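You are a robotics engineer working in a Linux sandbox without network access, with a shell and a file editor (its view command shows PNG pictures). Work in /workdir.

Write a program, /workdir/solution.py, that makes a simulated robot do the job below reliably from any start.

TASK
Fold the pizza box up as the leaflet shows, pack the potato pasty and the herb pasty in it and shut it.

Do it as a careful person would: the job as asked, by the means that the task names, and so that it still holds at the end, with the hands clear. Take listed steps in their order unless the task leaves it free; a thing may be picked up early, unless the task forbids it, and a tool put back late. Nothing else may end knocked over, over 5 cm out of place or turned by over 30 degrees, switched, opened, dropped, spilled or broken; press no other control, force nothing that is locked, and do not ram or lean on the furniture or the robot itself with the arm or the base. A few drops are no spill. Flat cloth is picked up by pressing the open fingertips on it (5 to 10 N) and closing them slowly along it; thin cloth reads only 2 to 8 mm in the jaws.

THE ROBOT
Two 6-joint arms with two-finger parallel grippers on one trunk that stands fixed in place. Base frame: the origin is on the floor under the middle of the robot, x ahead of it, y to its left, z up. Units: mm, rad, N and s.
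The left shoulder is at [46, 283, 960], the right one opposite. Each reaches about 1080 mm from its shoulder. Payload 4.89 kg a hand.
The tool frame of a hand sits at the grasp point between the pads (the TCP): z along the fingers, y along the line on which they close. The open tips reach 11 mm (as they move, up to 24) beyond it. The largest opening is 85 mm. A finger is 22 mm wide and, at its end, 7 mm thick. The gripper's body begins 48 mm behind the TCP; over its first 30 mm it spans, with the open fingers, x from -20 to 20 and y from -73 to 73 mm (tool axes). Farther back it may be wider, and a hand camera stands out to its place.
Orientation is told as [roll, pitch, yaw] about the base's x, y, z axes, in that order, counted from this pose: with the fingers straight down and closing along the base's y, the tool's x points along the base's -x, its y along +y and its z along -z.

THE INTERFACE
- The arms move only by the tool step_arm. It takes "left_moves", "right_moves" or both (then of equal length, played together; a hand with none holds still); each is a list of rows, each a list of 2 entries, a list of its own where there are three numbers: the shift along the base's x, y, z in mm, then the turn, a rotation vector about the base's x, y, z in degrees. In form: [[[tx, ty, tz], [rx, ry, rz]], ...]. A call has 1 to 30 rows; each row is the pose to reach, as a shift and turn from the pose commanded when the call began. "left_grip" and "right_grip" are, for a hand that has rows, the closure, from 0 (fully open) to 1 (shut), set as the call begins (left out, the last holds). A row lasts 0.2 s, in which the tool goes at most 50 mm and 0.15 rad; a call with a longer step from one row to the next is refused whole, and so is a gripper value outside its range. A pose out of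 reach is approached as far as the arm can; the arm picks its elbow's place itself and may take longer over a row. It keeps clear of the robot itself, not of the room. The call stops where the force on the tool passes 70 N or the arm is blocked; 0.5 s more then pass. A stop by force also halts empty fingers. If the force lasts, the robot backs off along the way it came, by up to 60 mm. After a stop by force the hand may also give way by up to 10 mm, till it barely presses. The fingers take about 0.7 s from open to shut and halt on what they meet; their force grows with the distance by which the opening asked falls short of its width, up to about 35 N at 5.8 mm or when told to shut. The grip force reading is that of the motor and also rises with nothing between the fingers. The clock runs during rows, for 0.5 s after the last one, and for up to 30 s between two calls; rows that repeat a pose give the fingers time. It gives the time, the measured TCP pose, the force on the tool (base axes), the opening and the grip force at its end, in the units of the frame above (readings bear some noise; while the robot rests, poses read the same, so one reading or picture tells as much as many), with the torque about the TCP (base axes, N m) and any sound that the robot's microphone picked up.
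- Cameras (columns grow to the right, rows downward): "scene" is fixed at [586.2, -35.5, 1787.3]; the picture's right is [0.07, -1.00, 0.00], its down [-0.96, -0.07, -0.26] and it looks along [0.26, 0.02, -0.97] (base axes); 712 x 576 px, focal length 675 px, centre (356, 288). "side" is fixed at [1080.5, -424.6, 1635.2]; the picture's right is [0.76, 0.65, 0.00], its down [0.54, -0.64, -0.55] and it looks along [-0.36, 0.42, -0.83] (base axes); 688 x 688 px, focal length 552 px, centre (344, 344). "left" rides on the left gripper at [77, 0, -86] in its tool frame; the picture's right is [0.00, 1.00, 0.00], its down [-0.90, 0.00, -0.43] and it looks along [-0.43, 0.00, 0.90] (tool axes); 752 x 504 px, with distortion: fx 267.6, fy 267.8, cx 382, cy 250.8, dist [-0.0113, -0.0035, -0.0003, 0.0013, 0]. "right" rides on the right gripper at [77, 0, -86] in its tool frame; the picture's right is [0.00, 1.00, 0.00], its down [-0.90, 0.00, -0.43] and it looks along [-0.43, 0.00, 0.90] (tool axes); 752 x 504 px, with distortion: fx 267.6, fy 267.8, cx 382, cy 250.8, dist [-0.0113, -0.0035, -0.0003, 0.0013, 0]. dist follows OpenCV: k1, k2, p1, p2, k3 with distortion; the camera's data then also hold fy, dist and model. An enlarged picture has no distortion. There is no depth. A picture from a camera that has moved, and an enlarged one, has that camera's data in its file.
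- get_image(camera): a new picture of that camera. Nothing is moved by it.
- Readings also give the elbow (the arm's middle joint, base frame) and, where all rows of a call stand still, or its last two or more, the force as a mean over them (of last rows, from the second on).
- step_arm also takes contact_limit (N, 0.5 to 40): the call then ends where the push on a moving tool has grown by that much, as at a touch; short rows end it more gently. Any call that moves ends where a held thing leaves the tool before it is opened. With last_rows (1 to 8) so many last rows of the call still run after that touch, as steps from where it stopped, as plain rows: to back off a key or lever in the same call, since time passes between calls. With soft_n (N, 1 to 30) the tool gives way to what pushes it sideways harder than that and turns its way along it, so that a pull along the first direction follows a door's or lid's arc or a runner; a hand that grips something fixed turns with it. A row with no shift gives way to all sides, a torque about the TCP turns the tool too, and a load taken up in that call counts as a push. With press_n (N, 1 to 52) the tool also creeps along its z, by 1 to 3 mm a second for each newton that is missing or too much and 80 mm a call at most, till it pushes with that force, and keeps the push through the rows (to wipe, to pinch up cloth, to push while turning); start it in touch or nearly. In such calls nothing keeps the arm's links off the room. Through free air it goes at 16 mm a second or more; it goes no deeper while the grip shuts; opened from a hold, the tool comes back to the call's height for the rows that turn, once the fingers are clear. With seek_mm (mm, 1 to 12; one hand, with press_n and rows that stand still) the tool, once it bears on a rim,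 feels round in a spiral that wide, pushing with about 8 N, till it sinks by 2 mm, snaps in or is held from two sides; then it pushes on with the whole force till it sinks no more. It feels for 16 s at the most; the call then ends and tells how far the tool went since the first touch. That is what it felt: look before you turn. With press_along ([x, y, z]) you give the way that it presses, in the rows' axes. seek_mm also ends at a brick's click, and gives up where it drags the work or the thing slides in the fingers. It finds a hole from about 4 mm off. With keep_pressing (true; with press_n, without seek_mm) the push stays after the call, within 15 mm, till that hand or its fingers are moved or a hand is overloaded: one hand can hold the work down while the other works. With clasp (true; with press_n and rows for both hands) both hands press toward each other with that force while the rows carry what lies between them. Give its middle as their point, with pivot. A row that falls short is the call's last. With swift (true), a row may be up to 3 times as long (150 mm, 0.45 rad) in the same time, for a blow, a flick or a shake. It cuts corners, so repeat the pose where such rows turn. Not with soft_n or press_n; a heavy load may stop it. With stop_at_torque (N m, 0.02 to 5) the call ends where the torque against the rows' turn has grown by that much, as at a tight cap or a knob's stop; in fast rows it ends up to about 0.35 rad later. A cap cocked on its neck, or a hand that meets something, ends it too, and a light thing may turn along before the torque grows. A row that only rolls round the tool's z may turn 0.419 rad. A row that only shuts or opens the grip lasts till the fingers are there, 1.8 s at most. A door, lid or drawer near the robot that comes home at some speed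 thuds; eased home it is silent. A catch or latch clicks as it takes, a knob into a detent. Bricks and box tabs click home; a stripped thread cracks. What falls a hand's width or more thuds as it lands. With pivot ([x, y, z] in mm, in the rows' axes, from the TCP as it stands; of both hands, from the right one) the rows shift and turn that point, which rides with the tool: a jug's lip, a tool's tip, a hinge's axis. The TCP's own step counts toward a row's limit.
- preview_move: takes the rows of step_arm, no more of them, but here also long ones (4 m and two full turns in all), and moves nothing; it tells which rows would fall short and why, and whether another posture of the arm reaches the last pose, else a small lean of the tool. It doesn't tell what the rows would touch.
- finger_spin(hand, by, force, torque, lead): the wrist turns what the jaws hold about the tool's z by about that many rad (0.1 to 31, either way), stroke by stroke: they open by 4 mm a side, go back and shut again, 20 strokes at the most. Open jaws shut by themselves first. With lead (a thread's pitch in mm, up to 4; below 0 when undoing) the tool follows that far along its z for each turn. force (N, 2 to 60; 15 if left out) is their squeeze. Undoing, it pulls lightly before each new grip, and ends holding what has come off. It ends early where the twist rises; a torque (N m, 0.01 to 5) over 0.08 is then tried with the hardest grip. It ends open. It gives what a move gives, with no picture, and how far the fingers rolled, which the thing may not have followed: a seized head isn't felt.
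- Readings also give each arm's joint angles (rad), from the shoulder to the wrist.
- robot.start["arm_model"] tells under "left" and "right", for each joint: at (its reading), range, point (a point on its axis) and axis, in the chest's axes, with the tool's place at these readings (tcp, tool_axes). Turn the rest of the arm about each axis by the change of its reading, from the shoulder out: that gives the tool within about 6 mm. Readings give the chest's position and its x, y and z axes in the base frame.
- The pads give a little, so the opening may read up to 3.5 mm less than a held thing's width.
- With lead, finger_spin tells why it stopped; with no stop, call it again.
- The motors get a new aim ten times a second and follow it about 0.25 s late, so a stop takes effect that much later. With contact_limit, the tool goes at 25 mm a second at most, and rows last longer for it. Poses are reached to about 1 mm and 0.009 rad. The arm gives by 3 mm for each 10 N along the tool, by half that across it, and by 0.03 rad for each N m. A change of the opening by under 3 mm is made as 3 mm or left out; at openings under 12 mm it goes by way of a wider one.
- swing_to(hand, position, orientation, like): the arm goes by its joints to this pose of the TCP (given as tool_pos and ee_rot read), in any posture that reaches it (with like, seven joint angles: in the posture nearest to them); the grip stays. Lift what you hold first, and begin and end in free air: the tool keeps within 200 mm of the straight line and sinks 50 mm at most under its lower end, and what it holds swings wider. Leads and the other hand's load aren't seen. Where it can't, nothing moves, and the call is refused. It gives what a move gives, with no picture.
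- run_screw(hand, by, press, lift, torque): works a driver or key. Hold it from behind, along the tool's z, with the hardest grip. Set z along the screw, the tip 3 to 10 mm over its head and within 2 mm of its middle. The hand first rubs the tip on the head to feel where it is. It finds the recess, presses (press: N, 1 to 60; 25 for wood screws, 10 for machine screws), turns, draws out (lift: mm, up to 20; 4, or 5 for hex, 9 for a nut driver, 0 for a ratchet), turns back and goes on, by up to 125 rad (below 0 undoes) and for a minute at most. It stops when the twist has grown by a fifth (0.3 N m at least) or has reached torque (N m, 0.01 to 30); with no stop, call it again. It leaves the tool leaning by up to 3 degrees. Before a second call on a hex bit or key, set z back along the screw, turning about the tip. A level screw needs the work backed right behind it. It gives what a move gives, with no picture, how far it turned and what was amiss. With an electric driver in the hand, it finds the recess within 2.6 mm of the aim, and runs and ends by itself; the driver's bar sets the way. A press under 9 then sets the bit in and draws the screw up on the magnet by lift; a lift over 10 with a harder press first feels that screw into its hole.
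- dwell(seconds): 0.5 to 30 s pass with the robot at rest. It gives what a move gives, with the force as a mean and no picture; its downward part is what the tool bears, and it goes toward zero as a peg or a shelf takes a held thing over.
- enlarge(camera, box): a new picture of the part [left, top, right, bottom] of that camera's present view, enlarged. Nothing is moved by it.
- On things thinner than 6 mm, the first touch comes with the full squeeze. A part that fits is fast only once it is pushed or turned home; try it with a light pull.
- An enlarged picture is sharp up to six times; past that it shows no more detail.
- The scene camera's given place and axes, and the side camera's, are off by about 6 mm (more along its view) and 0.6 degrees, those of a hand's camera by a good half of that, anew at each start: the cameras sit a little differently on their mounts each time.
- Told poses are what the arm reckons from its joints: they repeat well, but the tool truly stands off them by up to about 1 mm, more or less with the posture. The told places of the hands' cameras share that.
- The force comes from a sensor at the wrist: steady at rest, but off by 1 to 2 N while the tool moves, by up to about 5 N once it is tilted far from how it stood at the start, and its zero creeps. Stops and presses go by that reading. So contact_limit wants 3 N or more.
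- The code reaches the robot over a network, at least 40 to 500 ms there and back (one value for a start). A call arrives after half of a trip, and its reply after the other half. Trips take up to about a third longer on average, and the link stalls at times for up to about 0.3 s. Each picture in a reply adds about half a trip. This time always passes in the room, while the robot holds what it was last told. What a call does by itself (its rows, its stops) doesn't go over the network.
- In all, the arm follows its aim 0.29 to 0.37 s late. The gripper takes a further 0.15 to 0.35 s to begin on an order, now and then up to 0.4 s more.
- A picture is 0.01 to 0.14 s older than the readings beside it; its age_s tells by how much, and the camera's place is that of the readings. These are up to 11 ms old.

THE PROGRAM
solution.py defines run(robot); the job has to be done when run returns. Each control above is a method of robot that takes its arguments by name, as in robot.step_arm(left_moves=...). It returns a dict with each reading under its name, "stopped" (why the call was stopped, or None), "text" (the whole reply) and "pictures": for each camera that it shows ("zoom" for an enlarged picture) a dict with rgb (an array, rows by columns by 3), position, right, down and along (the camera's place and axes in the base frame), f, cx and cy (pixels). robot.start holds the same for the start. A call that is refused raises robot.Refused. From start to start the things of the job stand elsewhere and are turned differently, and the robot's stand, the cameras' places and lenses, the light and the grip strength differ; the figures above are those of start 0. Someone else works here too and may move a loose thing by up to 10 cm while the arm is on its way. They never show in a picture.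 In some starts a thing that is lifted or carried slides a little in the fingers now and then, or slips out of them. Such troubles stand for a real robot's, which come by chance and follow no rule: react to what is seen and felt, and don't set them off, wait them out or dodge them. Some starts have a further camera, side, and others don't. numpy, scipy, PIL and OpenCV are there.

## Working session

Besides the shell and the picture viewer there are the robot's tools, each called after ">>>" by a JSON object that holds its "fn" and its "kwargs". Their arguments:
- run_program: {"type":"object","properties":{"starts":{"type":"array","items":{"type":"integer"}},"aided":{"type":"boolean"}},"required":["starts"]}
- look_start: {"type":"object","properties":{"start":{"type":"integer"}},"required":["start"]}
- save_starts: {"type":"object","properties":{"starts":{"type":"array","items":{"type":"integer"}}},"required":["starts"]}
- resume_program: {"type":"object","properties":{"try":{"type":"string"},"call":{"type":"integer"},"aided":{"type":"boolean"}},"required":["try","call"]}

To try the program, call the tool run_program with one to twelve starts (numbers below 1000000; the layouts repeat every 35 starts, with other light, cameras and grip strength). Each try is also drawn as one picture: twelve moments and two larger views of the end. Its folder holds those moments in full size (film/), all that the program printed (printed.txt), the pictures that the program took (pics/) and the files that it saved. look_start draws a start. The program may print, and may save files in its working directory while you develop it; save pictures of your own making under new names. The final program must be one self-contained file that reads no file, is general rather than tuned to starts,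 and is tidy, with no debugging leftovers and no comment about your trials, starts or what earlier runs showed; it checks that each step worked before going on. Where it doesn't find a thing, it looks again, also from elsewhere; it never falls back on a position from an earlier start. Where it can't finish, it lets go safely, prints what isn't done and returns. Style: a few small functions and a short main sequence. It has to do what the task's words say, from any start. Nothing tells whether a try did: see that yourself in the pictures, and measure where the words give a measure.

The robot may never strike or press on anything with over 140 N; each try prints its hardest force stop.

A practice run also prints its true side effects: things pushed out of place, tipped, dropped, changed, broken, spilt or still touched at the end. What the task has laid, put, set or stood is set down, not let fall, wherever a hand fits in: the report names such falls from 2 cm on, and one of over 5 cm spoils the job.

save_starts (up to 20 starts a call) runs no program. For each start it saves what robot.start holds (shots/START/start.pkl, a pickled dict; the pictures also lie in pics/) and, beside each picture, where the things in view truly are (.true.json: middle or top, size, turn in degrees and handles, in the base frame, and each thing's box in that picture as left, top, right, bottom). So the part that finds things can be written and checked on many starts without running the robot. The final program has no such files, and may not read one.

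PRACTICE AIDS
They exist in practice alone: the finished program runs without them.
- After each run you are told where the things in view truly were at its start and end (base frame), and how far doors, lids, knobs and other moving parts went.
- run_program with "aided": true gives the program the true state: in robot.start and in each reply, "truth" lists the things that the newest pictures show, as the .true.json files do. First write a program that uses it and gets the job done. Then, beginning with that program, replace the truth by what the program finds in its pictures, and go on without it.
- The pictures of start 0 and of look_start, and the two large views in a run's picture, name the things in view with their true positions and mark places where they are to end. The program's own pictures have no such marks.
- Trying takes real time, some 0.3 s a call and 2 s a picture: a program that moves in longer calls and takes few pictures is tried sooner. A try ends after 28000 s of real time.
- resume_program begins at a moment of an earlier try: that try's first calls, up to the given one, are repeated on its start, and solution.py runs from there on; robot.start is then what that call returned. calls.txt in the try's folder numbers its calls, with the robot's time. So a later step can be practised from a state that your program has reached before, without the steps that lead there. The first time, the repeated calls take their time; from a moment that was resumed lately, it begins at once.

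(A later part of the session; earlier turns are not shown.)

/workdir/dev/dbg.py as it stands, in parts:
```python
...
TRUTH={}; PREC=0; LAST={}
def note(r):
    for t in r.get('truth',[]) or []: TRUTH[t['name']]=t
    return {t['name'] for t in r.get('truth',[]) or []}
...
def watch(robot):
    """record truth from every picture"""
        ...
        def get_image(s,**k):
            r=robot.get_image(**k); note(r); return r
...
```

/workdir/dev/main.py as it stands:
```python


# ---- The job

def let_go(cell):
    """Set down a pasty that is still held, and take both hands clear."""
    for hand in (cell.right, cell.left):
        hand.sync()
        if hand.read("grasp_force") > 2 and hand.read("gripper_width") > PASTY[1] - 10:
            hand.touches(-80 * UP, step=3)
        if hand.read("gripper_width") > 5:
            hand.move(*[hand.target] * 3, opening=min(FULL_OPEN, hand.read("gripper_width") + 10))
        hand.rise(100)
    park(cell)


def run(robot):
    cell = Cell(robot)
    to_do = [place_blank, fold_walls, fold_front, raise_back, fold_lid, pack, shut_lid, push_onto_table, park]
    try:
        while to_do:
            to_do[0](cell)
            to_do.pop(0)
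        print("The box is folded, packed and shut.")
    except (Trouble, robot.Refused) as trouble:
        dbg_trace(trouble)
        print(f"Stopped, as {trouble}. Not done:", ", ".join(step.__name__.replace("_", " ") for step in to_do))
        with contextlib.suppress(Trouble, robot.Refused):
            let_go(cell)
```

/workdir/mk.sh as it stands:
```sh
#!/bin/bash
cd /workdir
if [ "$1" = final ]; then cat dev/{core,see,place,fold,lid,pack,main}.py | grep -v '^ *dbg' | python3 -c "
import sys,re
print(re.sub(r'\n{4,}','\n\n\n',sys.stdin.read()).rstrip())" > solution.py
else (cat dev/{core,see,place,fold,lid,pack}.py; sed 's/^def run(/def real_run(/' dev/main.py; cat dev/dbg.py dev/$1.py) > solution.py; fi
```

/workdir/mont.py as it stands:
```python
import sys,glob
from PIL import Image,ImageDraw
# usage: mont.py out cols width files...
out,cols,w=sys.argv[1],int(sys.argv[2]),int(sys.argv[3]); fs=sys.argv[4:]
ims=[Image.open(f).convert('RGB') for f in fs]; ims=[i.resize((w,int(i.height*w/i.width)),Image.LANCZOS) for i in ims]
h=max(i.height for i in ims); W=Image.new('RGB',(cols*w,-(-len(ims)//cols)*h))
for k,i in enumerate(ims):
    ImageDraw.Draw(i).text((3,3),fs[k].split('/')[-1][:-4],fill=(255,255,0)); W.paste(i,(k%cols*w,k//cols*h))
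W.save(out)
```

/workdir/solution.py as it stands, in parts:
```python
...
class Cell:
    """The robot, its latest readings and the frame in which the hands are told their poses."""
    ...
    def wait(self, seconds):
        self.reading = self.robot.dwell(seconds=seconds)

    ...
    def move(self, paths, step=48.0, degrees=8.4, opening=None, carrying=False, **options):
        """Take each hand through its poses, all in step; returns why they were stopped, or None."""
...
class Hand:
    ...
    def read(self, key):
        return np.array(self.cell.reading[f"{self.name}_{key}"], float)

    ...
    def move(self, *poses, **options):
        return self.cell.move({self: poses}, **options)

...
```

View /workdir/runs/060_start126/film.png

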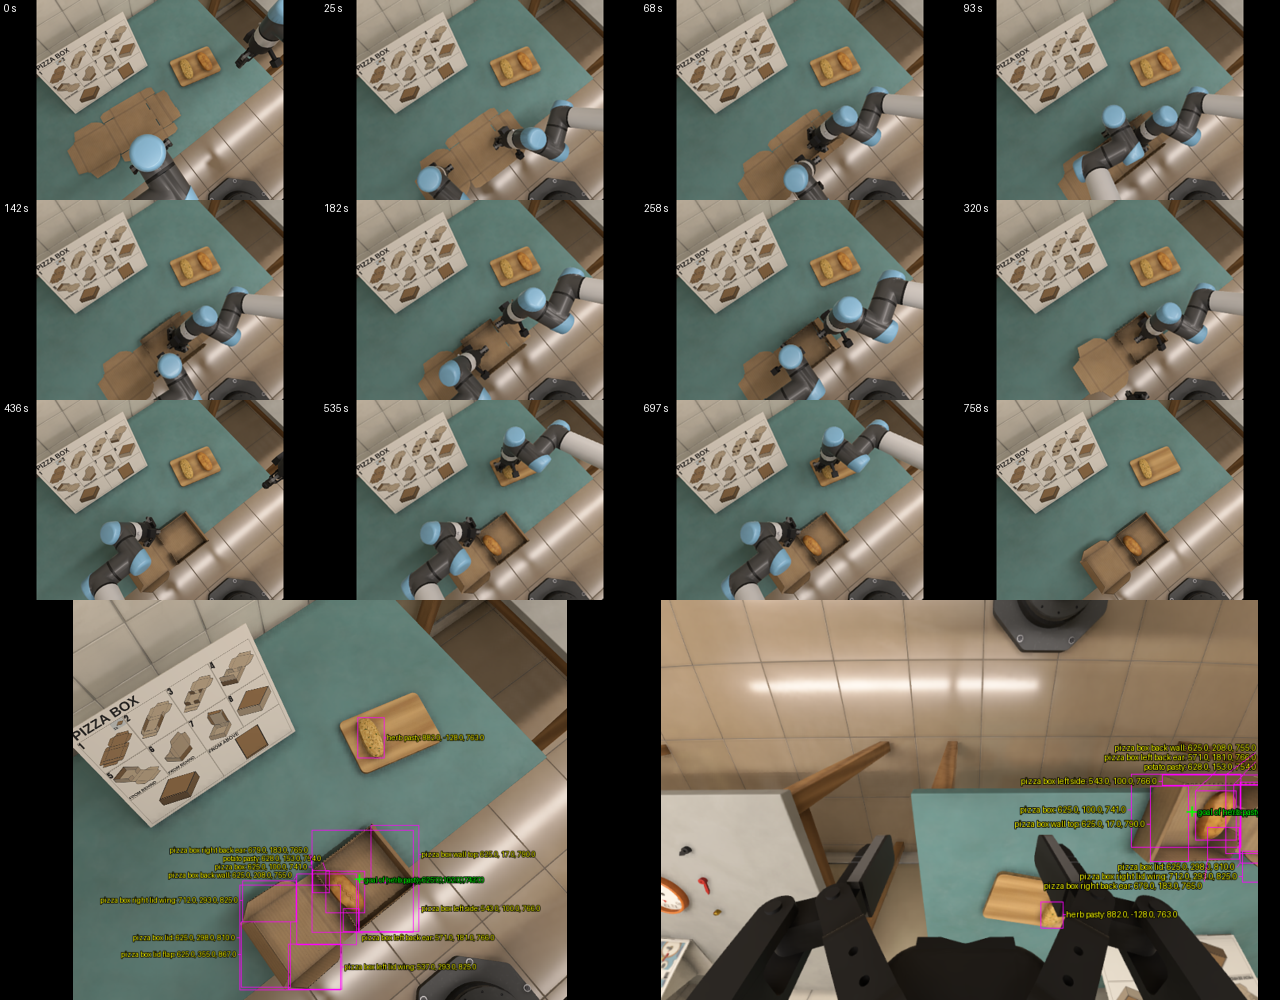

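```bash
cd /workdir; cat dev/dbg.py; ls dev; grep -l grip_softly dev/t*.py dev/e*.py; grep -h -E "gripped|probed" runs/04[2-9]*/printed.txt runs/05[0-4]*/printed.txt | cut -c1-120 | head -90
```

```text
np.set_printoptions(precision=1,suppress=True,linewidth=200)
TRUTH={}; PREC=0; LAST={}
def note(r):
    for t in r.get('truth',[]) or []: TRUTH[t['name']]=t
    return {t['name'] for t in r.get('truth',[]) or []}
SH={'left side':'Ls','right side':'Rs','left front ear':'Lfe','right front ear':'Rfe','left back ear':'Lbe','right back ear':'Rbe','front wall':'F','wall top':'T','inner wall':'I','back wall':'B','lid':'lid','left lid wing':'Lw','right lid wing':'Rw','lid flap':'flap'}
def dbg(tag,hand,*more,cam=None,pic=True):
    c=hand.cell
    if cam not in c.robot.start['pictures']: cam=cam and 'scene'
    seen=note(c.robot.get_image(camera=cam or hand.name)) if pic else set()
    b=TRUTH.get('pizza box'); s=''
    if b and 'pizza box' in seen:
        s=f"box {((np.array(b['centre'])-c.frame.origin)@c.frame.axes).round().astype(int)} {b['yaw']:.0f}"+(f" tilt{b['tilt']}" if b['tilt'] else '')
    for k,v in SH.items():
        if 'pizza box '+k in seen and abs(TRUTH['pizza box '+k]['now']-LAST.get(k,0))>1.2:
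            LAST[k]=TRUTH['pizza box '+k]['now']; s+=f" {v}={LAST[k]:.{PREC}f}"
    snd=[l for l in c.reading['text'].split('\n') if 'sound' in l or 'heard' in l]
    print(f"{c.reading['t']:.0f}s {tag}: e={hand.pose[0]-hand.target[0]} F={hand.force} w={hand.read('gripper_width')} {s}",*more)
def true_frame(cell):
    note(cell.robot.get_image(camera='scene'))
    b=TRUTH['pizza box']; a=[TRUTH[k]['axis'] for k in ('pizza box back wall','pizza box lid') if k in TRUTH][0]
    return Frame([b['centre'][0],b['centre'][1],740],(np.degrees(np.arctan2(a[1],a[0]))+b['yaw'])/2)
def dbg_blank(cell,blank,error,length,edge):
    b=TRUTH.get('pizza box')
    print(f"{cell.reading['t']:.0f}s blank",blank.origin,f"{blank.yaw:.1f}",'mid',blank.point(MIDDLE)[:2]-[cell.edge or 0,0],'len',length,'edge',edge and round(edge,1),'true',b and (b['centre'],b['yaw']))

def watch(robot):
    """record truth from every picture"""
    class W:
        def __getattr__(s,k): return getattr(robot,k)
        def step_arm(s,**k):
            r=robot.step_arm(**k)
            x=[f"{k}={v}" for k,v in r.items() if not k.startswith(('left','right','chest','stopped')) and k not in('stopped','text','t','truth','pictures')]
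            h=r['text'].split('\n')[0]
            if r.get('heard') or (r['stopped'] and 'as much as was asked' not in r['stopped']): print(f"  {r['t']:.0f}s EXTRA",r.get('heard'),r['stopped'])
            return r
        def get_image(s,**k):
            r=robot.get_image(**k); note(r); return r
    note(robot.start)
    return W()

def dbg_trace(e):
    import traceback
    print('EXC',repr(e)[:300],[f"{f.name}:{f.lineno}" for f in traceback.extract_tb(e.__traceback__)][1:])
def run(robot):
    try: main(robot)
    except Exception as e: dbg_trace(e)

def zoom(cell,cam,point,half=45):
    p=cell.robot.get_image(camera=cam)['pictures'][cam]; c,r=project(p,cell.frame.point(point))
    h,w=p['rgb'].shape[:2]; c=int(np.clip(c,half*1.5,w-half*1.5)); r=int(np.clip(r,half,h-half))
    cell.robot.enlarge(camera=cam,box=[c-int(half*1.5),r-half,c+int(half*1.5),r+half])
def dbg_pasties(cell,found):
    s=''
    for f in found:
        c=[TRUTH[n] for n in('potato pasty','herb pasty') if n in TRUTH]
        t=min(c,key=lambda t:np.linalg.norm(f.origin-t['centre'])) if c else None
        s+=f" {cell.frame.local(f.origin)[:2].astype(int)} {f.yaw:.0f}"+(f" ({t['name'][0]} err {(f.local(t['centre'])).round().astype(int)} {(f.yaw-t['yaw']+90)%180-90:.0f})" if t else '')
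    print(f"{cell.reading['t']:.0f}s see",s)
core.py
dbg.py
e1.py
e2.py
e3.py
e4.py
final_040.py
final_046.py
final_055.py
final_060.py
fold.py
full.py
grip.py
lib0.py
lid.py
lint.py
main.py
mock.py
pack.py
place.py
probe.py
sc.py
see.py
t1.py
t10.py
t11.py
t12.py
t13.py
t2.py
t3.py
t4.py
t5.py
t6.py
t7.py
t8.py
t9.py
139s probed: e=[-0.5 -0.  -0.3] F=[-0.   0.2 -0.5] w=54.4  0.1
141s gripped: e=[-0.5 -0.  -0.2] F=[-0.1  0.2 -0.3] w=51.2  50.5 1.3
144s gripped: e=[-0.5 -0.  -0. ] F=[ 0.   0.3 -0.2] w=50.9  49.8 1.9
713s gripped: e=[ 0.8 -0.9  0.1] F=[1.3 1.4 1. ] w=51.2  50.5 0.0
742s gripped: e=[-0.7 -0.   0.4] F=[1.2 1.5 1.7] w=50.8  50.1 1.6
771s gripped: e=[ 0.3  0.5 -0. ] F=[0.9 1.2 1.1] w=51.5  49.7 3.1
804s gripped: e=[-0.4 -0.6 -0.2] F=[0.7 1.9 1.3] w=51.2  49.3 5.6
839s gripped: e=[0.8 0.4 0.4] F=[1.2 1.9 1.1] w=51.2  48.9 4.0
872s gripped: e=[-0.4  0.   0.3] F=[1.6 1.6 1.6] w=51.2  48.5 7.2
522s probed: e=[ 0.   0.2 -0.9] F=[-2.6  1.2 -0.8] w=54.3  0.1
523s gripped: e=[-0.3  0.2 -0.4] F=[-2.8  1.2 -0.8] w=50.9  50.5 1.2
526s gripped: e=[0.  0.5 0.4] F=[-2.9  1.3 -0.8] w=50.5  49.8 1.5
529s gripped: e=[0.3 0.6 0.7] F=[-2.8  0.9 -0.9] w=49.8  49.1 4.4
```

```bash
cd /workdir; python3 mont.py /tmp/m.png 3 500 runs/060_start126/pics/{261,264,265,290,293,449}_right.png; for d in runs/055_* runs/056_* runs/057_* runs/060_*; do echo -n "$d: "; python3 - $d <<'E'
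import sys
L=[l.split() for l in open(sys.argv[1]+'/calls.txt')]
k=[l[3] for l in L if len(l)>3]
s=''.join({'step_arm':'s','get_image':'I','dwell':'d','preview_move':'p'}.get(x,'?') for x in k)
import re
print([m for m in re.findall(r'II([sd]{6,})',s)])
E
done
```

```text
runs/055_start43: ['sssssssdssssss', 'sssssssssss']
runs/055_start45: ['sssssss', 'sssssssss']
runs/055_start52: ['sssssdssss', 'sssssssss']
runs/055_start70: ['sssssssss', 'sssssssdssssssssss']
runs/055_start73: ['sssssssss', 'sssssssss']
runs/055_start74: ['ssssssssssss', 'ssssssssssssssssssss', 'sssssssssssssssss', 'sssssssssss']
runs/055_start77: ['sssssssssss', 'ssssssssssssss', 'sssssssssss']
runs/055_start78: ['sssssssdssssssdss', 'sssssssss']
runs/055_start79: ['sssssssssss', 'sssssssssssss']
runs/055_start80: ['sssssssss', 'sssssssss']
runs/055_start85: ['sssssssss', 'sssssssdssss']
runs/055_start86: ['sssssssssss', 'ssssssssss', 'sssssssss']
runs/056_start20: ['sssssssssss', 'sssssssss']
runs/056_start21: ['sssssssss', 'sssssdssssss']
runs/056_start22: ['sssssssssss', 'sssssssssss']
runs/056_start23: ['sssssssss', 'sssssssssss']
runs/056_start24: ['sssssssssss', 'sssssssssssss']
runs/056_start25: ['sssssss', 'sssssss']
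runs/056_start26: ['sssssssss', 'sssssssss']
runs/056_start27: ['sssssdssssss', 'sssssssssss']
runs/056_start28: ['sssssssssss', 'sssssssssssss']
runs/056_start29: ['sssssssdssssssss', 'sssssssss']
runs/057_start30: ['sssssssdssssssdss', 'sssssssss']
runs/057_start31: ['sssssssss', 'sssssssss']
runs/057_start32: ['sssssssss', 'sssssssss']
runs/057_start33: ['sssssssss', 'sssssssss']
runs/057_start34: []
runs/060_start105: ['sssssssss', 'sssssssss']
runs/060_start108: ['sssssssss', 'sssssssss']
runs/060_start109: ['sssssssss', 'sssssssss']
runs/060_start112: ['sssssssss', 'sssssssssss']
runs/060_start113: ['sssssdssss', 'sssssssss']
runs/060_start115: ['sssssss', 'sssssss']
runs/060_start120: ['sssssssssss', 'sssssssdssssssss']
runs/060_start122: ['sssssdssss', 'sssssssdssssdssssss']
runs/060_start126: ['sssssssss', 'sssssssssdssssdssdsss', 'ssssssssssssssssss', 'ssssssssssssssssss', 'ssssssssssssssssss', 'ssssssssssssssssss', 'ssssssssssssssssss', 'ssssssssssssssssss', 'ssssssssssssssssssssss']
runs/060_start133: ['sssssssssdss', 'sssssssss']
runs/060_start139: ['sssssssssss', 'sssssssssssss']
runs/060_start174: ['sssssssss', 'sssssssss']
```

View /tmp/m.png

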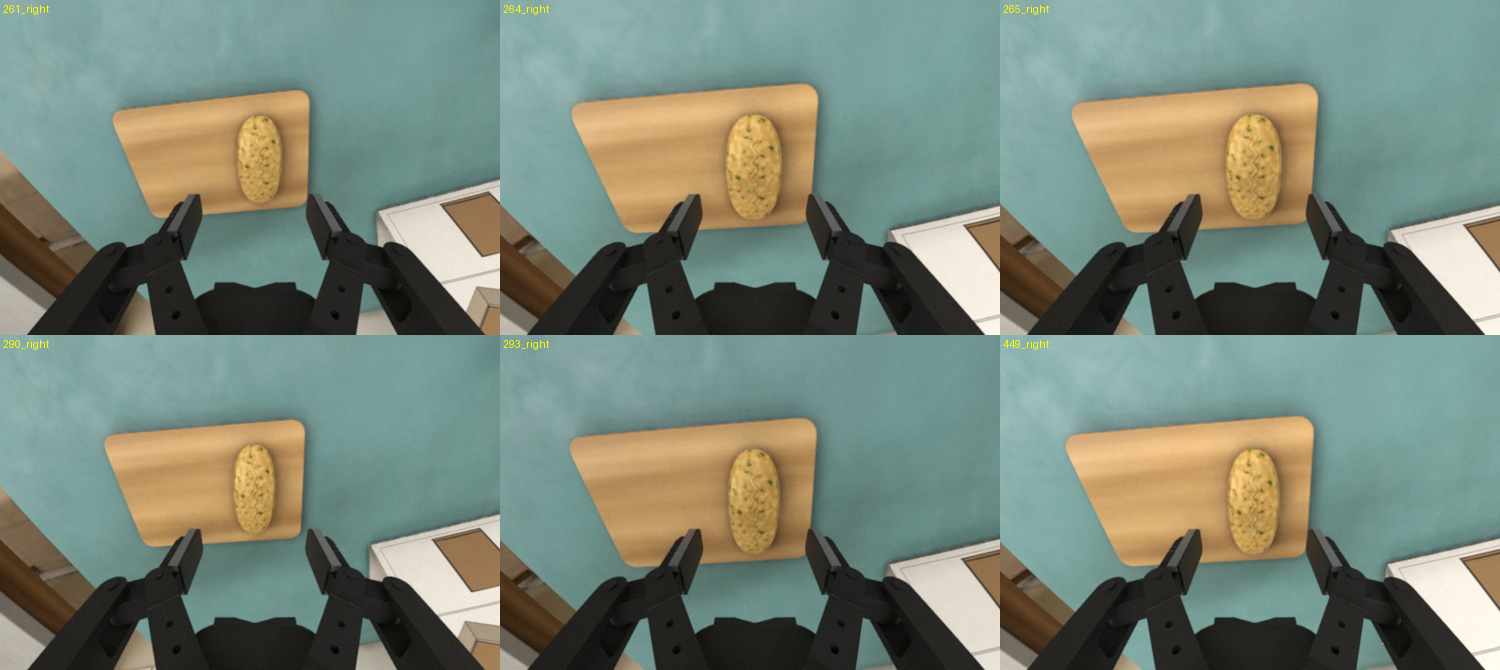

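```bash
cd /workdir; cat dev/grip.py | head -40; cat > dev/g1.py <<'E'
def state(hand,tag):
    c=hand.cell; r=c.reading
    note(c.robot.get_image(camera='right')); t=TRUTH.get('herb pasty',{})
    print(f"{r['t']:.1f} {tag}: w={r['right_gripper_width']} g={r['right_grasp_force']} F={np.round(hand.force,2).tolist()} c={t.get('centre')} size={t.get('size')}")
def main(robot):
    robot=watch(robot); cell=Cell(robot); hand=cell.right
    print(TRUTH.get('herb pasty')); print(robot.start['text'][:900])
    hand.move(*[hand.target]*3,opening=54); state(hand,'probe')
    for opening in 52-np.arange(1.5,5.1,0.7):
        s=hand.move(*[hand.target]*3,opening=opening,carrying=True); state(hand,f'{opening:.1f} {s}')
        cell.wait(1); state(hand,'   later')
        hand.move(*[hand.target]*2,opening=min(hand.read('gripper_width'),52)+3); state(hand,'   open')
    print(TRUTH.get('herb pasty'))
E
./mk.sh g1
```

```text
def main(robot):
    robot=watch(robot); cell=Cell(robot); park(cell); hand=cell.right
    cell.frame=Frame((table_edge(cell.picture('scene'))+52,99,740))
    global dbg, dbg_pasties
    line=[]
    def dbg(tag,h,*m,**k):
        if tag in('probed','gripped'): line.append(f"{m[0] if tag=='gripped' else 'p'}/{h.read('gripper_width')}:{m[-1]}")
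    dbg_pasties=lambda *a:None
    hand.travel(ASIDE,opening=WIDE)
    for pasty in sorted([p for p in pasties_in(cell,cell.picture('scene'))],key=lambda p:np.linalg.norm(hand.away(p.origin))):
        for n in range(3):
            p,rot=look_closely(hand,pasty)
            if p is None or rot is None: print('skip',p and 'far'); break
            pasty=p; name=min(('herb pasty','potato pasty'),key=lambda n:np.linalg.norm(cell.frame.point(p.origin)-TRUTH[n]['centre']))
            line.clear()
            if not take(hand,p,rot): print(name[0],*line,'NOT TAKEN'); continue
            top=hand.target; r2=attitude(-np.degrees(np.arcsin(abs(rot[2,0]))))
            away=astride(p.origin*.6,CARRY_HIGH,r2)
            lost=hand.move(away,step=30,carrying=True); hand.picture(); t=TRUTH[name]
            s=f"held {hand.read('gripper_width')}:{hand.read('grasp_force')} z{t['centre'][2]-hand.measured()[0][2]:.0f} tilt{t['tilt']}"
            lost=lost or hand.move(top,astride(p.origin,BOARD+8,rot),step=30,carrying=True) 
            if not lost: hand.shift(-7*UP,contact_limit=3,step=2,carrying=True)
            hand.move(*[shifted(hand.target,UP)]*3,opening=LET_GO); hand.rise(90)
            print(name[0],*line,s,'LOST' if lost else '')
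            if lost: break
```

>>> {"fn": "resume_program", "kwargs": {"try": "060_start126", "call": 229, "aided": true}}

```text
start 126: the program ran to its end; ended at 530 s after 38 calls; force stops 0; side effects: pasty broken; pastybox right side is still touched; picture: runs/061_start126/film.png
truly, at the start (base frame, mm): pizza box middle [807.0, 214.0, 741.0], turned -6.0 degrees; potato pasty middle [855.0, -229.0, 763.0], turned -8.0 degrees; pizza box inside top [807.0, 215.0, 743.0], turned -6.0 degrees; herb pasty middle [878.0, -132.0, 763.0], turned -17.0 degrees; pizza box left side middle [701.0, 224.0, 741.0], turned to 0.0 degrees (shut 90.0, open 0.0); cooling board middle [866.0, -181.0, 746.0], turned -13.0 degrees; pizza box left back ear middle [712.0, 334.0, 741.0], turned to 0.0 degrees (shut 90.0, open 0.0); pizza box left front ear middle [690.0, 112.0, 741.0], turned to -0.0 degrees (shut 90.0, open 0.0); pizza box back wall middle [818.0, 324.0, 741.0], turned to -0.0 degrees (shut 90.0, open 0.0); pizza box left lid wing middle [733.0, 442.0, 741.0], turned to 0.0 degrees (shut 90.0, open 0.0); pizza box front wall middle [796.0, 103.0, 741.0], turned to -0.0 degrees (shut 90.0, open 0.0); pizza box wall top middle [793.0, 75.0, 741.0], turned to -0.0 degrees (shut 90.0, open 0.0); pizza box inner wall middle [791.0, 48.0, 741.0], turned to 0.0 degrees (shut 90.0, open 0.0); pizza box lid middle [828.0, 430.0, 741.0], turned to 0.0 degrees (shut 90.0, open 0.0); pizza box right side middle [913.0, 203.0, 741.0], turned to 0.0 degrees (shut 90.0, open 0.0); pizza box right back ear middle [923.0, 313.0, 741.0], turned to 0.0 degrees (shut 90.0, open 0.0)
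truly, at the end (base frame, mm): pizza box middle [627.0, 100.0, 742.0], turned 0.0 degrees; potato pasty middle [630.0, 152.0, 754.0], turned 4.0 degrees; pizza box inside top [627.0, 102.0, 743.0], turned 0.0 degrees; herb pasty middle [878.0, -131.0, 763.0], turned -17.0 degrees; pizza box right back ear middle [681.0, 182.0, 765.0], turned to 91.4 degrees (shut 90.0, open 0.0); cooling board middle [867.0, -181.0, 746.0], turned -13.0 degrees; pizza box right side middle [708.0, 100.0, 766.0], turned to 91.4 degrees (shut 90.0, open 0.0); pizza box back wall middle [628.0, 208.0, 754.0], turned to 31.9 degrees (shut 90.0, open 0.0); pizza box right lid wing middle [715.0, 292.0, 825.0], turned to 58.0 degrees (shut 90.0, open 0.0); pizza box left back ear middle [574.0, 181.0, 766.0], turned to 94.9 degrees (shut 90.0, open 0.0); pizza box lid middle [628.0, 298.0, 810.0], turned to -0.4 degrees (shut 90.0, open 0.0); pizza box right front ear middle [679.0, 16.0, 765.0], turned to 89.6 degrees (shut 90.0, open 0.0); pizza box wall top middle [627.0, 17.0, 790.0], turned to 93.5 degrees (shut 90.0, open 0.0); pizza box inner wall middle [627.0, 20.0, 766.0], turned to 85.6 degrees (shut 90.0, open 0.0); pizza box front wall middle [627.0, 13.0, 766.0], turned to 89.4 degrees (shut 90.0, open 0.0); pizza box left side middle [546.0, 100.0, 766.0], turned to 89.8 degrees (shut 90.0, open 0.0)
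truly, parts that move: pizza box left side turns from 90 (shut) to 0 (open) degrees: 0 at the start, 0 to 136.1 on the way, 89.8 at the end; pizza box left back ear turns from 90 (shut) to 0 (open) degrees: 0 at the start, -3.3 to 160.6 on the way, 94.9 at the end; pizza box left front ear turns from 90 (shut) to 0 (open) degrees: -0 at the start, -3.3 to 158.9 on the way, 89.6 at the end; pizza box back wall turns from 90 (shut) to 0 (open) degrees: -0 at the start, -0.5 to 90.6 on the way, 31.9 at the end; pizza box left lid wing turns from 90 (shut) to 0 (open) degrees: 0 at the start, 0 to 96.2 on the way, 55 at the end; pizza box front wall turns from 90 (shut) to 0 (open) degrees: -0 at the start, -0 to 91.5 on the way, 89.4 at the end; pizza box wall top turns from 90 (shut) to 0 (open) degrees: -0 at the start, -0 to 95.1 on the way, 93.5 at the end; pizza box inner wall turns from 90 (shut) to 0 (open) degrees: 0 at the start, 0 to 105.5 on the way, 85.6 at the end
 -0.0001, 1.0]]
493.5 probe: w=54.3 g=0.0 F=[0.62, 0.09, -0.08] c=[878.0, -132.0, 763.0] size=[109.0, 52.0, 22.0]
495.2 50.5 None: w=51.3 g=1.1 F=[0.67, 0.07, -0.16] c=[878.0, -131.0, 763.0] size=[109.0, 52.0, 22.0]
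497.1    later: w=51.3 g=0.8 F=[0.81, 0.03, -0.03] c=[878.0, -131.0, 763.0] size=[109.0, 52.0, 22.0]
499.2    open: w=54.8 g=0.1 F=[0.72, 0.22, -0.05] c=[878.0, -131.0, 763.0] size=[109.0, 52.0, 22.0]
501.3 49.8 None: w=50.8 g=1.8 F=[1.12, 0.83, -0.37] c=[878.0, -131.0, 763.0] size=[109.0, 52.0, 22.0]
503.2    later: w=50.8 g=1.6 F=[1.18, 0.93, -0.41] c=[878.0, -131.0, 763.0] size=[109.0, 52.0, 22.0]
505.3    open: w=54.3 g=0.1 F=[1.26, 0.86, -0.47] c=[878.0, -131.0, 763.0] size=[109.0, 52.0, 22.0]
507.4 49.1 None: w=49.9 g=3.5 F=[1.36, 0.71, -0.11] c=[878.0, -131.0, 763.0] size=[109.0, 52.0, 22.0]
509.3    later: w=49.9 g=3.3 F=[1.37, 0.65, 0.0] c=[878.0, -131.0, 763.0] size=[109.0, 52.0, 22.0]
511.4    open: w=53.7 g=0.1 F=[0.9, 0.72, 0.09] c=[879.0, -131.0, 763.0] size=[109.0, 52.0, 22.0]
  514s EXTRA None stopped in row 3 (right hand): the held thing left the tool; the commanded pose is now the measured one
513.9 48.4 stopped in row 3 (right hand): the held thing left the tool; the commanded pose is now the measured one: w=48.8 g=0.0 F=[1.23, 0.73, 0.5] c=[879.0, -131.0, 763.0] size=[109.0, 52.0, 22.0]
515.8    later: w=48.8 g=0.4 F=[1.05, 0.79, 0.14] c=[879.0, -131.0, 763.0] size=[109.0, 52.0, 22.0]
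517.9    open: w=51.9 g=0.1 F=[1.05, 0.74, 0.12] c=[879.0, -131.0, 763.0] size=[109.0, 52.0, 22.0]
519.9 47.7 None: w=48.4 g=0.1 F=[0.9, 0.79, 0.08] c=[878.0, -131.0, 763.0] size=[109.0, 52.0, 22.0]
521.9    later: w=48.4 g=0.4 F=[0.98, 0.79, 0.16] c=[878.0, -131.0, 763.0] size=[109.0, 52.0, 22.0]
523.3    open: w=51.3 g=0.1 F=[0.8, 0.83, -0.01] c=[878.0, -131.0, 763.0] size=[109.0, 52.0, 22.0]
  526s EXTRA None stopped in row 3 (right hand): the held thing left the tool; the commanded pose is now the measured one
525.5 47.0 stopped in row 3 (right hand): the held thing left the tool; the commanded pose is now the measured one: w=48.8 g=1.8 F=[1.06, 1.38, 0.94] c=[878.0, -131.0, 763.0] size=[109.0, 52.0, 22.0]
527.4    later: w=47.3 g=1.2 F=[1.02, 1.65, -0.41] c=[878.0, -131.0, 763.0] size=[109.0, 52.0, 22.0]
529.5    open: w=49.9 g=0.1 F=[1.1, 1.69, -0.3] c=[878.0, -131.0, 763.0] size=[109.0, 52.0, 22.0]
{'name': 'herb pasty', 'centre': [878.0, -131.0, 763.0], 'size': [109.0, 52.0, 22.0], 'yaw': -17.0, 'tilt': 0, 'foot_top_z': [752.0, 774.0]}
```

```bash
cd /workdir; for d in runs/04[1-9]_* runs/05[0-2]_*; do n=$(grep -c -E "^[hp] |gripped" $d/printed.txt); [ $n -gt 0 ] && { echo "== $d"; grep -E "^[hp] |gripped|probed" $d/printed.txt | cut -c1-170 | head -14; }; done; for d in runs/041_* runs/042_* runs/043_*; do echo == $d; head -40 $d/printed.txt | cut -c1-170; done
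```

```text
== runs/044_start12
h p/54.3:0.0 50.5/50.7:1.1 49.8/50.4:2.3 held 50.4:2.4 z-13 tilt0 
p p/54.1:0.0 50.5/51.5:3.9 held 51.5:4.1 z-12 tilt0 
p p/54.3:0.0 50.5/51.5:3.9 held 51.5:4.0 z-12 tilt0 
p p/54.3:0.1 50.5/51.5:3.2 held 51.5:3.4 z-12 tilt0 
== runs/044_start14
p p/54.4:0.1 50.5/52.0:2.9 held 52.0:3.1 z-12 tilt0 
p p/54.4:0.1 50.5/52.0:2.8 held 52.0:3.2 z-12 tilt0 
p p/54.4:0.0 50.5/51.5:2.6 held 51.5:2.5 z-12 tilt0 
h NOT TAKEN
h NOT TAKEN
h NOT TAKEN
== runs/044_start15
p p/54.4:0.0 50.5/51.6:2.6 held 51.6:2.6 z-11 tilt0 
p p/54.4:0.2 50.5/51.6:2.4 held 51.6:3.0 z-10 tilt0 
== runs/044_start16
p p/54.4:0.1 50.5/52.0:3.3 held 52.0:3.3 z-12 tilt0 
p p/54.4:0.2 50.5/51.6:3.2 held 51.6:2.9 z-12 tilt0 
p p/54.4:0.1 50.5/52.0:2.7 held 51.6:3.3 z-12 tilt0 
h p/54.4:0.1 50.5/50.8:1.6 49.8/50.8:1.6 49.1/50.4:2.2 held 50.4:1.8 z-12 tilt0 
h p/54.0:0.1 50.5/51.2:0.8 49.8/50.0:0.2 49.1/49.2:0.1 48.4/48.4:1.1 47.7/48.0:1.9 held 48.0:1.4 z-12 tilt0 
h p/54.0:0.0 50.5/50.8:0.1 49.8/50.0:0.1 49.1/49.2:0.6 48.4/48.4:0.9 47.7/48.0:1.1 47.0/48.0:2.3 held 48.0:2.3 z-12 tilt0 
== runs/044_start36
h p/54.3:0.0 50.5/50.8:1.6 49.8/50.8:1.9 held 50.8:1.8 z-13 tilt0 
h p/54.3:0.3 50.5/51.2:1.3 49.8/50.8:1.9 held 50.8:1.9 z-13 tilt0 
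h p/54.9:0.3 50.5/51.2:1.2 49.8/50.8:1.6 49.1/50.4:2.8 held 50.4:2.3 z-12 tilt0 
p p/54.0:0.0 50.5/52.0:1.2 49.8/52.0:4.2 held 52.0:4.8 z-13 tilt0 
p p/54.3:0.3 50.5/52.0:2.8 held 52.0:3.4 z-13 tilt0 
p p/54.3:0.1 50.5/52.0:3.1 held 52.0:2.7 z-13 tilt0 
== runs/044_start37
h p/54.4:0.0 50.5/50.8:1.5 49.8/50.8:1.9 held 50.8:1.2 z-12 tilt0 
h p/54.4:0.1 50.5/51.2:0.8 49.8/50.8:1.2 49.1/50.4:1.7 48.4/50.0:3.3 held 50.0:2.9 z-12 tilt0 
h p/54.8:0.1 50.5/51.2:0.6 49.8/50.8:1.6 49.1/50.4:2.0 held 50.4:1.5 z-12 tilt0 
p p/54.4:0.0 50.5/52.0:2.4 held 52.0:2.1 z-12 tilt0 
p p/54.4:0.0 50.5/51.6:2.2 held 51.6:2.6 z-12 tilt0 
p p/54.4:0.0 50.5/51.6:2.6 held 51.6:2.3 z-12 tilt0 
== runs/044_start38
p p/54.4:0.0 50.5/51.6:3.6 held 51.6:3.2 z-11 tilt0 
p p/54.4:0.1 50.5/51.6:2.6 held 51.6:2.9 z-12 tilt0 
p p/54.4:0.1 50.5/51.6:3.5 held 51.6:2.9 z-12 tilt0 
== runs/044_start4
h p/54.4:0.0 50.5/50.8:1.5 49.8/50.8:2.2 held 50.8:1.8 z-13 tilt0 
h p/54.4:0.1 50.5/51.2:1.8 49.8/50.8:2.5 held 50.8:1.8 z-12 tilt0 
h p/54.4:0.1 50.5/51.2:0.8 49.8/50.8:2.1 held 50.8:2.1 z-13 tilt0 
== runs/044_start47
h p/54.4:0.1 50.5/51.1:1.6 49.8/50.9:1.7 49.1/50.4:3.0 held 50.4:2.4 z-13 tilt0 
h p/54.0:0.1 50.5/52.0:0.6 49.8/50.4:2.4 held 50.4:1.6 z-12 tilt1 
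h p/54.4:0.4 50.5/50.9:1.1 49.8/50.4:1.9 held 50.4:1.7 z-12 tilt1 
p p/54.4:0.7 50.5/51.6:2.6 held 51.6:2.9 z-12 tilt0 
p p/54.4:0.1 50.5/51.6:2.7 held 51.6:3.4 z-12 tilt0 
p p/54.4:0.0 50.5/51.6:2.7 held 51.6:2.2 z-12 tilt0 
== runs/044_start5
h p/54.4:0.0 50.5/50.8:1.6 49.8/50.8:2.6 held 50.8:2.0 z-12 tilt0 
h p/54.4:0.0 50.5/50.8:2.2 held 50.8:1.6 z-13 tilt0 
h p/53.6:0.1 50.5/51.2:1.5 49.8/59.2:1.5 49.1/49.6:0.1 48.4/49.2:1.3 47.7/48.4:4.1 held 48.4:3.2 z-12 tilt0 
p p/54.0:0.1 50.5/52.0:1.4 49.8/51.6:5.5 held 51.6:6.7 z-12 tilt0 
p p/54.0:0.0 50.5/51.6:1.0 49.8/51.6:5.7 held 51.6:6.6 z-12 tilt0 
p p/54.0:0.1 50.5/51.6:2.1 held 51.6:1.6 z-12 tilt0 
== runs/044_start54
h p/54.4:0.1 50.5/51.2:1.5 49.8/50.8:1.8 49.1/55.6:2.0 held 50.4:2.4 z-12 tilt0 
h p/54.4:0.4 50.5/51.2:1.4 49.8/50.8:1.9 held 50.8:1.6 z-12 tilt0 
h p/54.4:0.0 50.5/51.2:1.2 49.8/50.8:2.3 held 50.8:1.4 z-12 tilt0 
p p/53.6:0.1 50.5/51.6:1.4 49.8/51.6:4.8 held 51.6:4.8 z-11 tilt0 
p p/54.4:0.3 50.5/51.6:3.5 held 51.6:3.1 z-12 tilt0 
p p/54.4:0.0 50.5/52.0:2.3 held 52.0:2.8 z-12 tilt0 
== runs/044_start7
h p/54.5:0.0 50.5/50.8:1.5 49.8/50.8:2.2 held 50.4:1.6 z-12 tilt0 
h p/54.5:0.0 50.5/50.8:1.5 49.8/50.8:2.1 held 50.4:1.7 z-12 tilt0 
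h p/54.5:0.0 50.5/50.8:1.5 49.8/50.8:1.7 49.1/50.4:2.9 held 50.4:2.1 z-12 tilt0 
== runs/045_start14
139s probed: e=[-0.5 -0.  -0.3] F=[-0.   0.2 -0.5] w=54.4  0.1
141s gripped: e=[-0.5 -0.  -0.2] F=[-0.1  0.2 -0.3] w=51.2  50.5 1.3
144s gripped: e=[-0.5 -0.  -0. ] F=[ 0.   0.3 -0.2] w=50.9  49.8 1.9
== runs/047_start78
713s gripped: e=[ 0.8 -0.9  0.1] F=[1.3 1.4 1. ] w=51.2  50.5 0.0
742s gripped: e=[-0.7 -0.   0.4] F=[1.2 1.5 1.7] w=50.8  50.1 1.6
771s gripped: e=[ 0.3  0.5 -0. ] F=[0.9 1.2 1.1] w=51.5  49.7 3.1
804s gripped: e=[-0.4 -0.6 -0.2] F=[0.7 1.9 1.3] w=51.2  49.3 5.6
839s gripped: e=[0.8 0.4 0.4] F=[1.2 1.9 1.1] w=51.2  48.9 4.0
872s gripped: e=[-0.4  0.   0.3] F=[1.6 1.6 1.6] w=51.2  48.5 7.2
== runs/049_start45
522s probed: e=[ 0.   0.2 -0.9] F=[-2.6  1.2 -0.8] w=54.3  0.1
523s gripped: e=[-0.3  0.2 -0.4] F=[-2.8  1.2 -0.8] w=50.9  50.5 1.2
526s gripped: e=[0.  0.5 0.4] F=[-2.9  1.3 -0.8] w=50.5  49.8 1.5
529s gripped: e=[0.3 0.6 0.7] F=[-2.8  0.9 -0.9] w=49.8  49.1 4.4
== runs/041_start38
{'stopped': None, 't': 474.0, 'right_tool_pos': [816.3, -225.1, 774.8], 'right_ee_rot': [0.002, -0.002, -1.375], 'right_wrist_force': [-0.1, -0.6, -0.4], 'right_mean forc
[{'name': 'potato pasty', 'centre': [913.0, -200.0, 763.0], 'size': [109.0, 52.0, 22.0], 'yaw': 110.0, 'tilt': 0, 'foot_top_z': [752.0, 773.0]}, {'name': 'herb pasty', 'c
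== runs/042_start38
[ 816.6 -226.4  774.1] 76.4
52: 52.4:0.1  wait 52.4:0.0 up 52.4:0.2  [(763.0, 52.0, 0)] Fz -0.8
51.5: 51.6:0.5  wait 51.6:0.5 up 51.6:0.7  [(763.0, 52.0, 1)] Fz -1.4
51: 51.6:0.3  wait 51.6:0.0 up 51.6:0.6  [(763.0, 52.0, 0)] Fz -1.0
51: 51.6:0.5  wait 51.6:0.2 up 51.6:0.4  [(763.0, 52.0, 0)] Fz -1.1
50.5: 51.2:0.9  wait 51.2:1.1 up 51.2:0.4  [(769.0, 52.0, 0)] Fz -2.1
50.5: 51.2:0.3  wait 51.2:0.5 up 51.2:0.9  [(766.0, 52.0, 3)] Fz -1.4
50: 51.2:3.4 LEFT wait 50.8:1.9 up 50.4:1.5  [(768.0, 52.0, 0)] Fz -1.3
50: 50.4:0.1 LEFT wait 50.4:0.4 up 50.4:0.2  [(763.0, 52.0, 0)] Fz -0.2
50: 50.4:0.1  wait 50.4:0.0 up 50.4:0.1  [(763.0, 52.0, 0)] Fz -0.5
49.5: 50.0:0.9  wait 50.0:0.8 up 49.6:0.0  [(767.0, 52.0, 2)] Fz -1.5
49.5: 50.0:0.5  wait 50.0:0.1 up 50.0:1.1  [(763.0, 52.0, 0)] Fz -1.2
49: 49.6:0.8  wait 49.6:1.0 up 49.6:0.8  [(768.0, 52.0, 0)] Fz -1.1
49: 49.6:0.8  wait 49.6:0.2 up 49.6:0.5  [(768.0, 52.0, 1)] Fz -1.6
48.5: 49.2:0.9  wait 49.2:1.0 up 49.2:1.8  [(769.0, 52.0, 0)] Fz -0.7
48: 49.2:2.4  wait 49.2:1.9 up 48.8:2.2  [(768.0, 52.0, 0)] Fz -1.4
== runs/043_start38
open 54.4:0.1 51: 51.6:0.3  51.6:1.1 51.6:0.2 51.6:0.2 51.6:0.5
open 54.4:0.1 50.5: 50.8:1.4  51.2:1.3 51.2:1.4 51.2:1.6 51.2:1.8
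open 54.0:0.2 50: 50.8:1.7  50.8:1.5 50.8:1.7 50.8:1.7 50.8:2.3
open 53.2:0.0 49.5: 50.4:1.8  50.4:2.7 50.4:2.2 50.4:2.1 50.4:2.3
open 53.2:0.1 49: 50.4:2.4  50.4:2.4 50.4:2.2 50.4:2.1 50.4:2.7
open 52.8:0.1 48.5: 50.0:2.7  50.0:2.4 50.0:2.6 50.0:2.6 50.0:2.9
open 52.8:0.1 48: 49.6:4.2  49.6:4.3 49.6:4.2 49.6:4.5 49.6:4.5
open 52.0:0.3 47.5: 48.4:1.9 LEFT 48.4:2.7 48.4:2.7 48.4:3.3 48.4:2.2
open 51.2:0.5 47.5: 57.2:0.1 LEFT 48.0:0.2 48.0:0.5 48.0:0.6 48.0:0.6
open 50.8:0.1 47.5: 48.0:0.8  48.0:0.2 48.0:0.5 48.0:0.3 48.0:0.0
 up 48.0:0.0  [(763.0, 0)] Fz -0.4
 back 48.4:1.3 [(763.0, 0)]
```

```bash
cd /workdir; sed -n '/^def balanced/,$p' dev/see.py | sed -n '1,40p'; sed -n '/^def yellowness/,$p' dev/see.py; cat /tmp/d1.py | head -30
```

```text
def balanced(picture):
    """The picture, smoothed and with its colour cast taken out by way of the table's colour."""
    image = cv2.GaussianBlur(np.asarray(picture["rgb"], np.float32), (0, 0), 0.7)
    table = image[(warmth(image) < -0.06) & (image[..., 1] > 0.93 * image[..., 2])]
    if len(table) > 2000:
        gains = TABLE_COLOUR / np.median(table, 0)
        image *= gains / gains[1]
    return {**picture, "rgb": image}


def camera_axes(picture):
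    return np.array([picture["right"], picture["down"], picture["along"]], float).T


def remounted(picture, error):
    """The picture with its camera shifted (mm) and turned (degrees) along the camera's own axes."""
    axes = camera_axes(picture)
    right, down, along = (axes @ turn(*error[3:])).T
    return {**picture, "position": picture["position"] + axes @ error[:3],
            "right": right, "down": down, "along": along}


def project(picture, points):
    x, y, depth = np.moveaxis((points - np.array(picture["position"])) @ camera_axes(picture), -1, 0)
    x, y = x / np.maximum(depth, 1.0), y / np.maximum(depth, 1.0)
    if picture.get("dist") is not None:
        k1, k2, p1, p2, k3 = picture["dist"]
        r2 = np.minimum(x * x + y * y, 4.0)
        gain = 1 + k1 * r2 + k2 * r2 ** 2 + k3 * r2 ** 3
        x, y = (x * gain + 2 * p1 * x * y + p2 * (r2 + 2 * x * x),
                y * gain + p1 * (r2 + 2 * y * y) + 2 * p2 * x * y)
    return picture["cx"] + picture["f"] * x - 0.5, picture["cy"] + picture.get("fy", picture["f"]) * y - 0.5


def colours_at(picture, points):
    """The picture's colours at a 2-D array of points in space; black outside the picture."""
    columns, rows = project(picture, points)
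    return cv2.remap(picture["rgb"], columns.astype(np.float32), rows.astype(np.float32), cv2.INTER_LINEAR)


def yellowness(colours):
    """High for pastry, lower for wood and card; everything else counts as card."""
    return np.maximum(np.log((colours[..., 1] + 25) / (colours[..., 2] + 25)) * (warmth(colours) > 0.04), 0.36)


def level_grid(half, step):
    return np.stack(np.broadcast_arrays(*np.ix_(*[np.arange(-n, n + 1, step) for n in half]), 0.0), -1)


def measure_pasty(picture, rough):
    """Middle and turn of the yellow patch at a place, if it has a pasty's size; else None."""
    grid = level_grid((84, 54), 1.0)
    yellow = ndimage.gaussian_filter(yellowness(colours_at(picture, rough.point(grid))), 1.5)
    radius = np.linalg.norm(grid / (PASTY / 2), axis=-1)
    inside = np.median(yellow[radius < 0.8])
    for around in np.quantile(yellow[np.abs(radius - 1.45) < 0.15], [0.6, 0.8, 0.95]):
        patches = ndimage.binary_fill_holes(yellow > around + min(0.5 * (inside - around), 0.07))
        patches = ndimage.label(ndimage.binary_opening(patches, np.ones((3, 3)), iterations=7))[0]
        if inside > max(0.485, around + 0.05) and patches[84, 54]:
            points = grid[patches == patches[84, 54]]
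            spread, axes = np.linalg.eigh(np.cov(points[:, :2].T))
            width, length = 4 * np.sqrt(spread)
            if 100 < length < 130 and 44 < width < 72:
                return Frame(rough.point(points.mean(0)), rough.yaw + np.degrees(np.arctan(axes[1, 1] / axes[0, 1])))
    return None


def find_pasties(picture, height):
    """The pasties in a picture: ovals of a deeper yellow than all around them."""
    yellow = np.minimum(yellowness(top_view(picture, height)), 0.6).astype(np.float32)
    yaws, scores = np.arange(-90, 90, 10), []
    for yaw in yaws:
        local = level_grid((70, 70), MAP_STEP) @ turn(z=yaw)
        inside, outer = (np.linalg.norm(local / (PASTY / 2 + more), axis=-1) < 1 for more in (0, 12))
        rim = outer & ~inside
        scores.append(cv2.filter2D(yellow, -1, inside / inside.sum() - rim / rim.sum()))
    best, found = np.max(scores, 0), []
    for row, column in np.argwhere((best == ndimage.maximum_filter(best, 21)) & (best > 0.04)):
        yaw = yaws[np.argmax([score[row, column] for score in scores])]
        pasty = measure_pasty(picture, Frame((MAP_X[row], MAP_Y[column], height), yaw))
        if pasty and all(np.linalg.norm(other.local(pasty.origin)) > 30 for other in found):
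            found.append(pasty)
    return found


import sys,json,numpy as np,cv2
sys.path.insert(0,'/workdir'); import solution as S
from PIL import Image
def load(p):
    j=json.load(open(p+'.json')); j['rgb']=np.array(Image.open(p+'.png').convert('RGB')); return S.balanced(j)
if __name__=='__main__':
    out=[]
    for n in ('319_right','324_right','316_scene','298_right'):
        pic=load('/workdir/runs/040_start5/pics/'+n)
        rough=S.Frame((807,-164,763),45) if n[0]=='3' else S.Frame((935,-233,763),87)
        grid=S.level_grid((84,54),1.0); col=S.colours_at(pic,rough.point(grid))
        y=S.ndimage.gaussian_filter(S.yellowness(col),1.5); r=np.linalg.norm(grid/(S.PASTY/2),axis=-1)
        print(n,np.quantile(y[r<.8],[.05,.5]).round(3),np.quantile(y[np.abs(r-1.45)<.15],[.3,.6,.75,.85,.95]).round(3),S.find_pasties(pic,763))
        out.append(np.vstack([col.clip(0,255),np.dstack([((y-.35)*600).clip(0,255)]*3)]))
    Image.fromarray(np.hstack(out).astype(np.uint8)).resize((109*8,169*4)).save('/tmp/m.png')
```

```bash
cd /workdir; cat > dev/g2.py <<'E'
def go(hand,o,n=3):
    s=hand.move(*[hand.target]*n,opening=o,carrying=True)
    if s: hand.cell.wait(1)
    return f"{o}/{hand.read('gripper_width')}:{hand.read('grasp_force')}{' LEFT' if s else ''}"
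def main(robot):
    cell=Cell(robot); hand=cell.right
    for pre,fin,n in ((52.7,49.6,6),(52.4,49.2,4),(52.0,48.8,3),(52.7,48.8,3),(52.0,48.2,2),(52.7,49.6,1)):
        for _ in range(n):
            hand.move(*[hand.target]*2,opening=56)
            print(hand.read('gripper_width'),go(hand,pre),go(hand,fin))
E
./mk.sh g2
```

```text
(no output)
```

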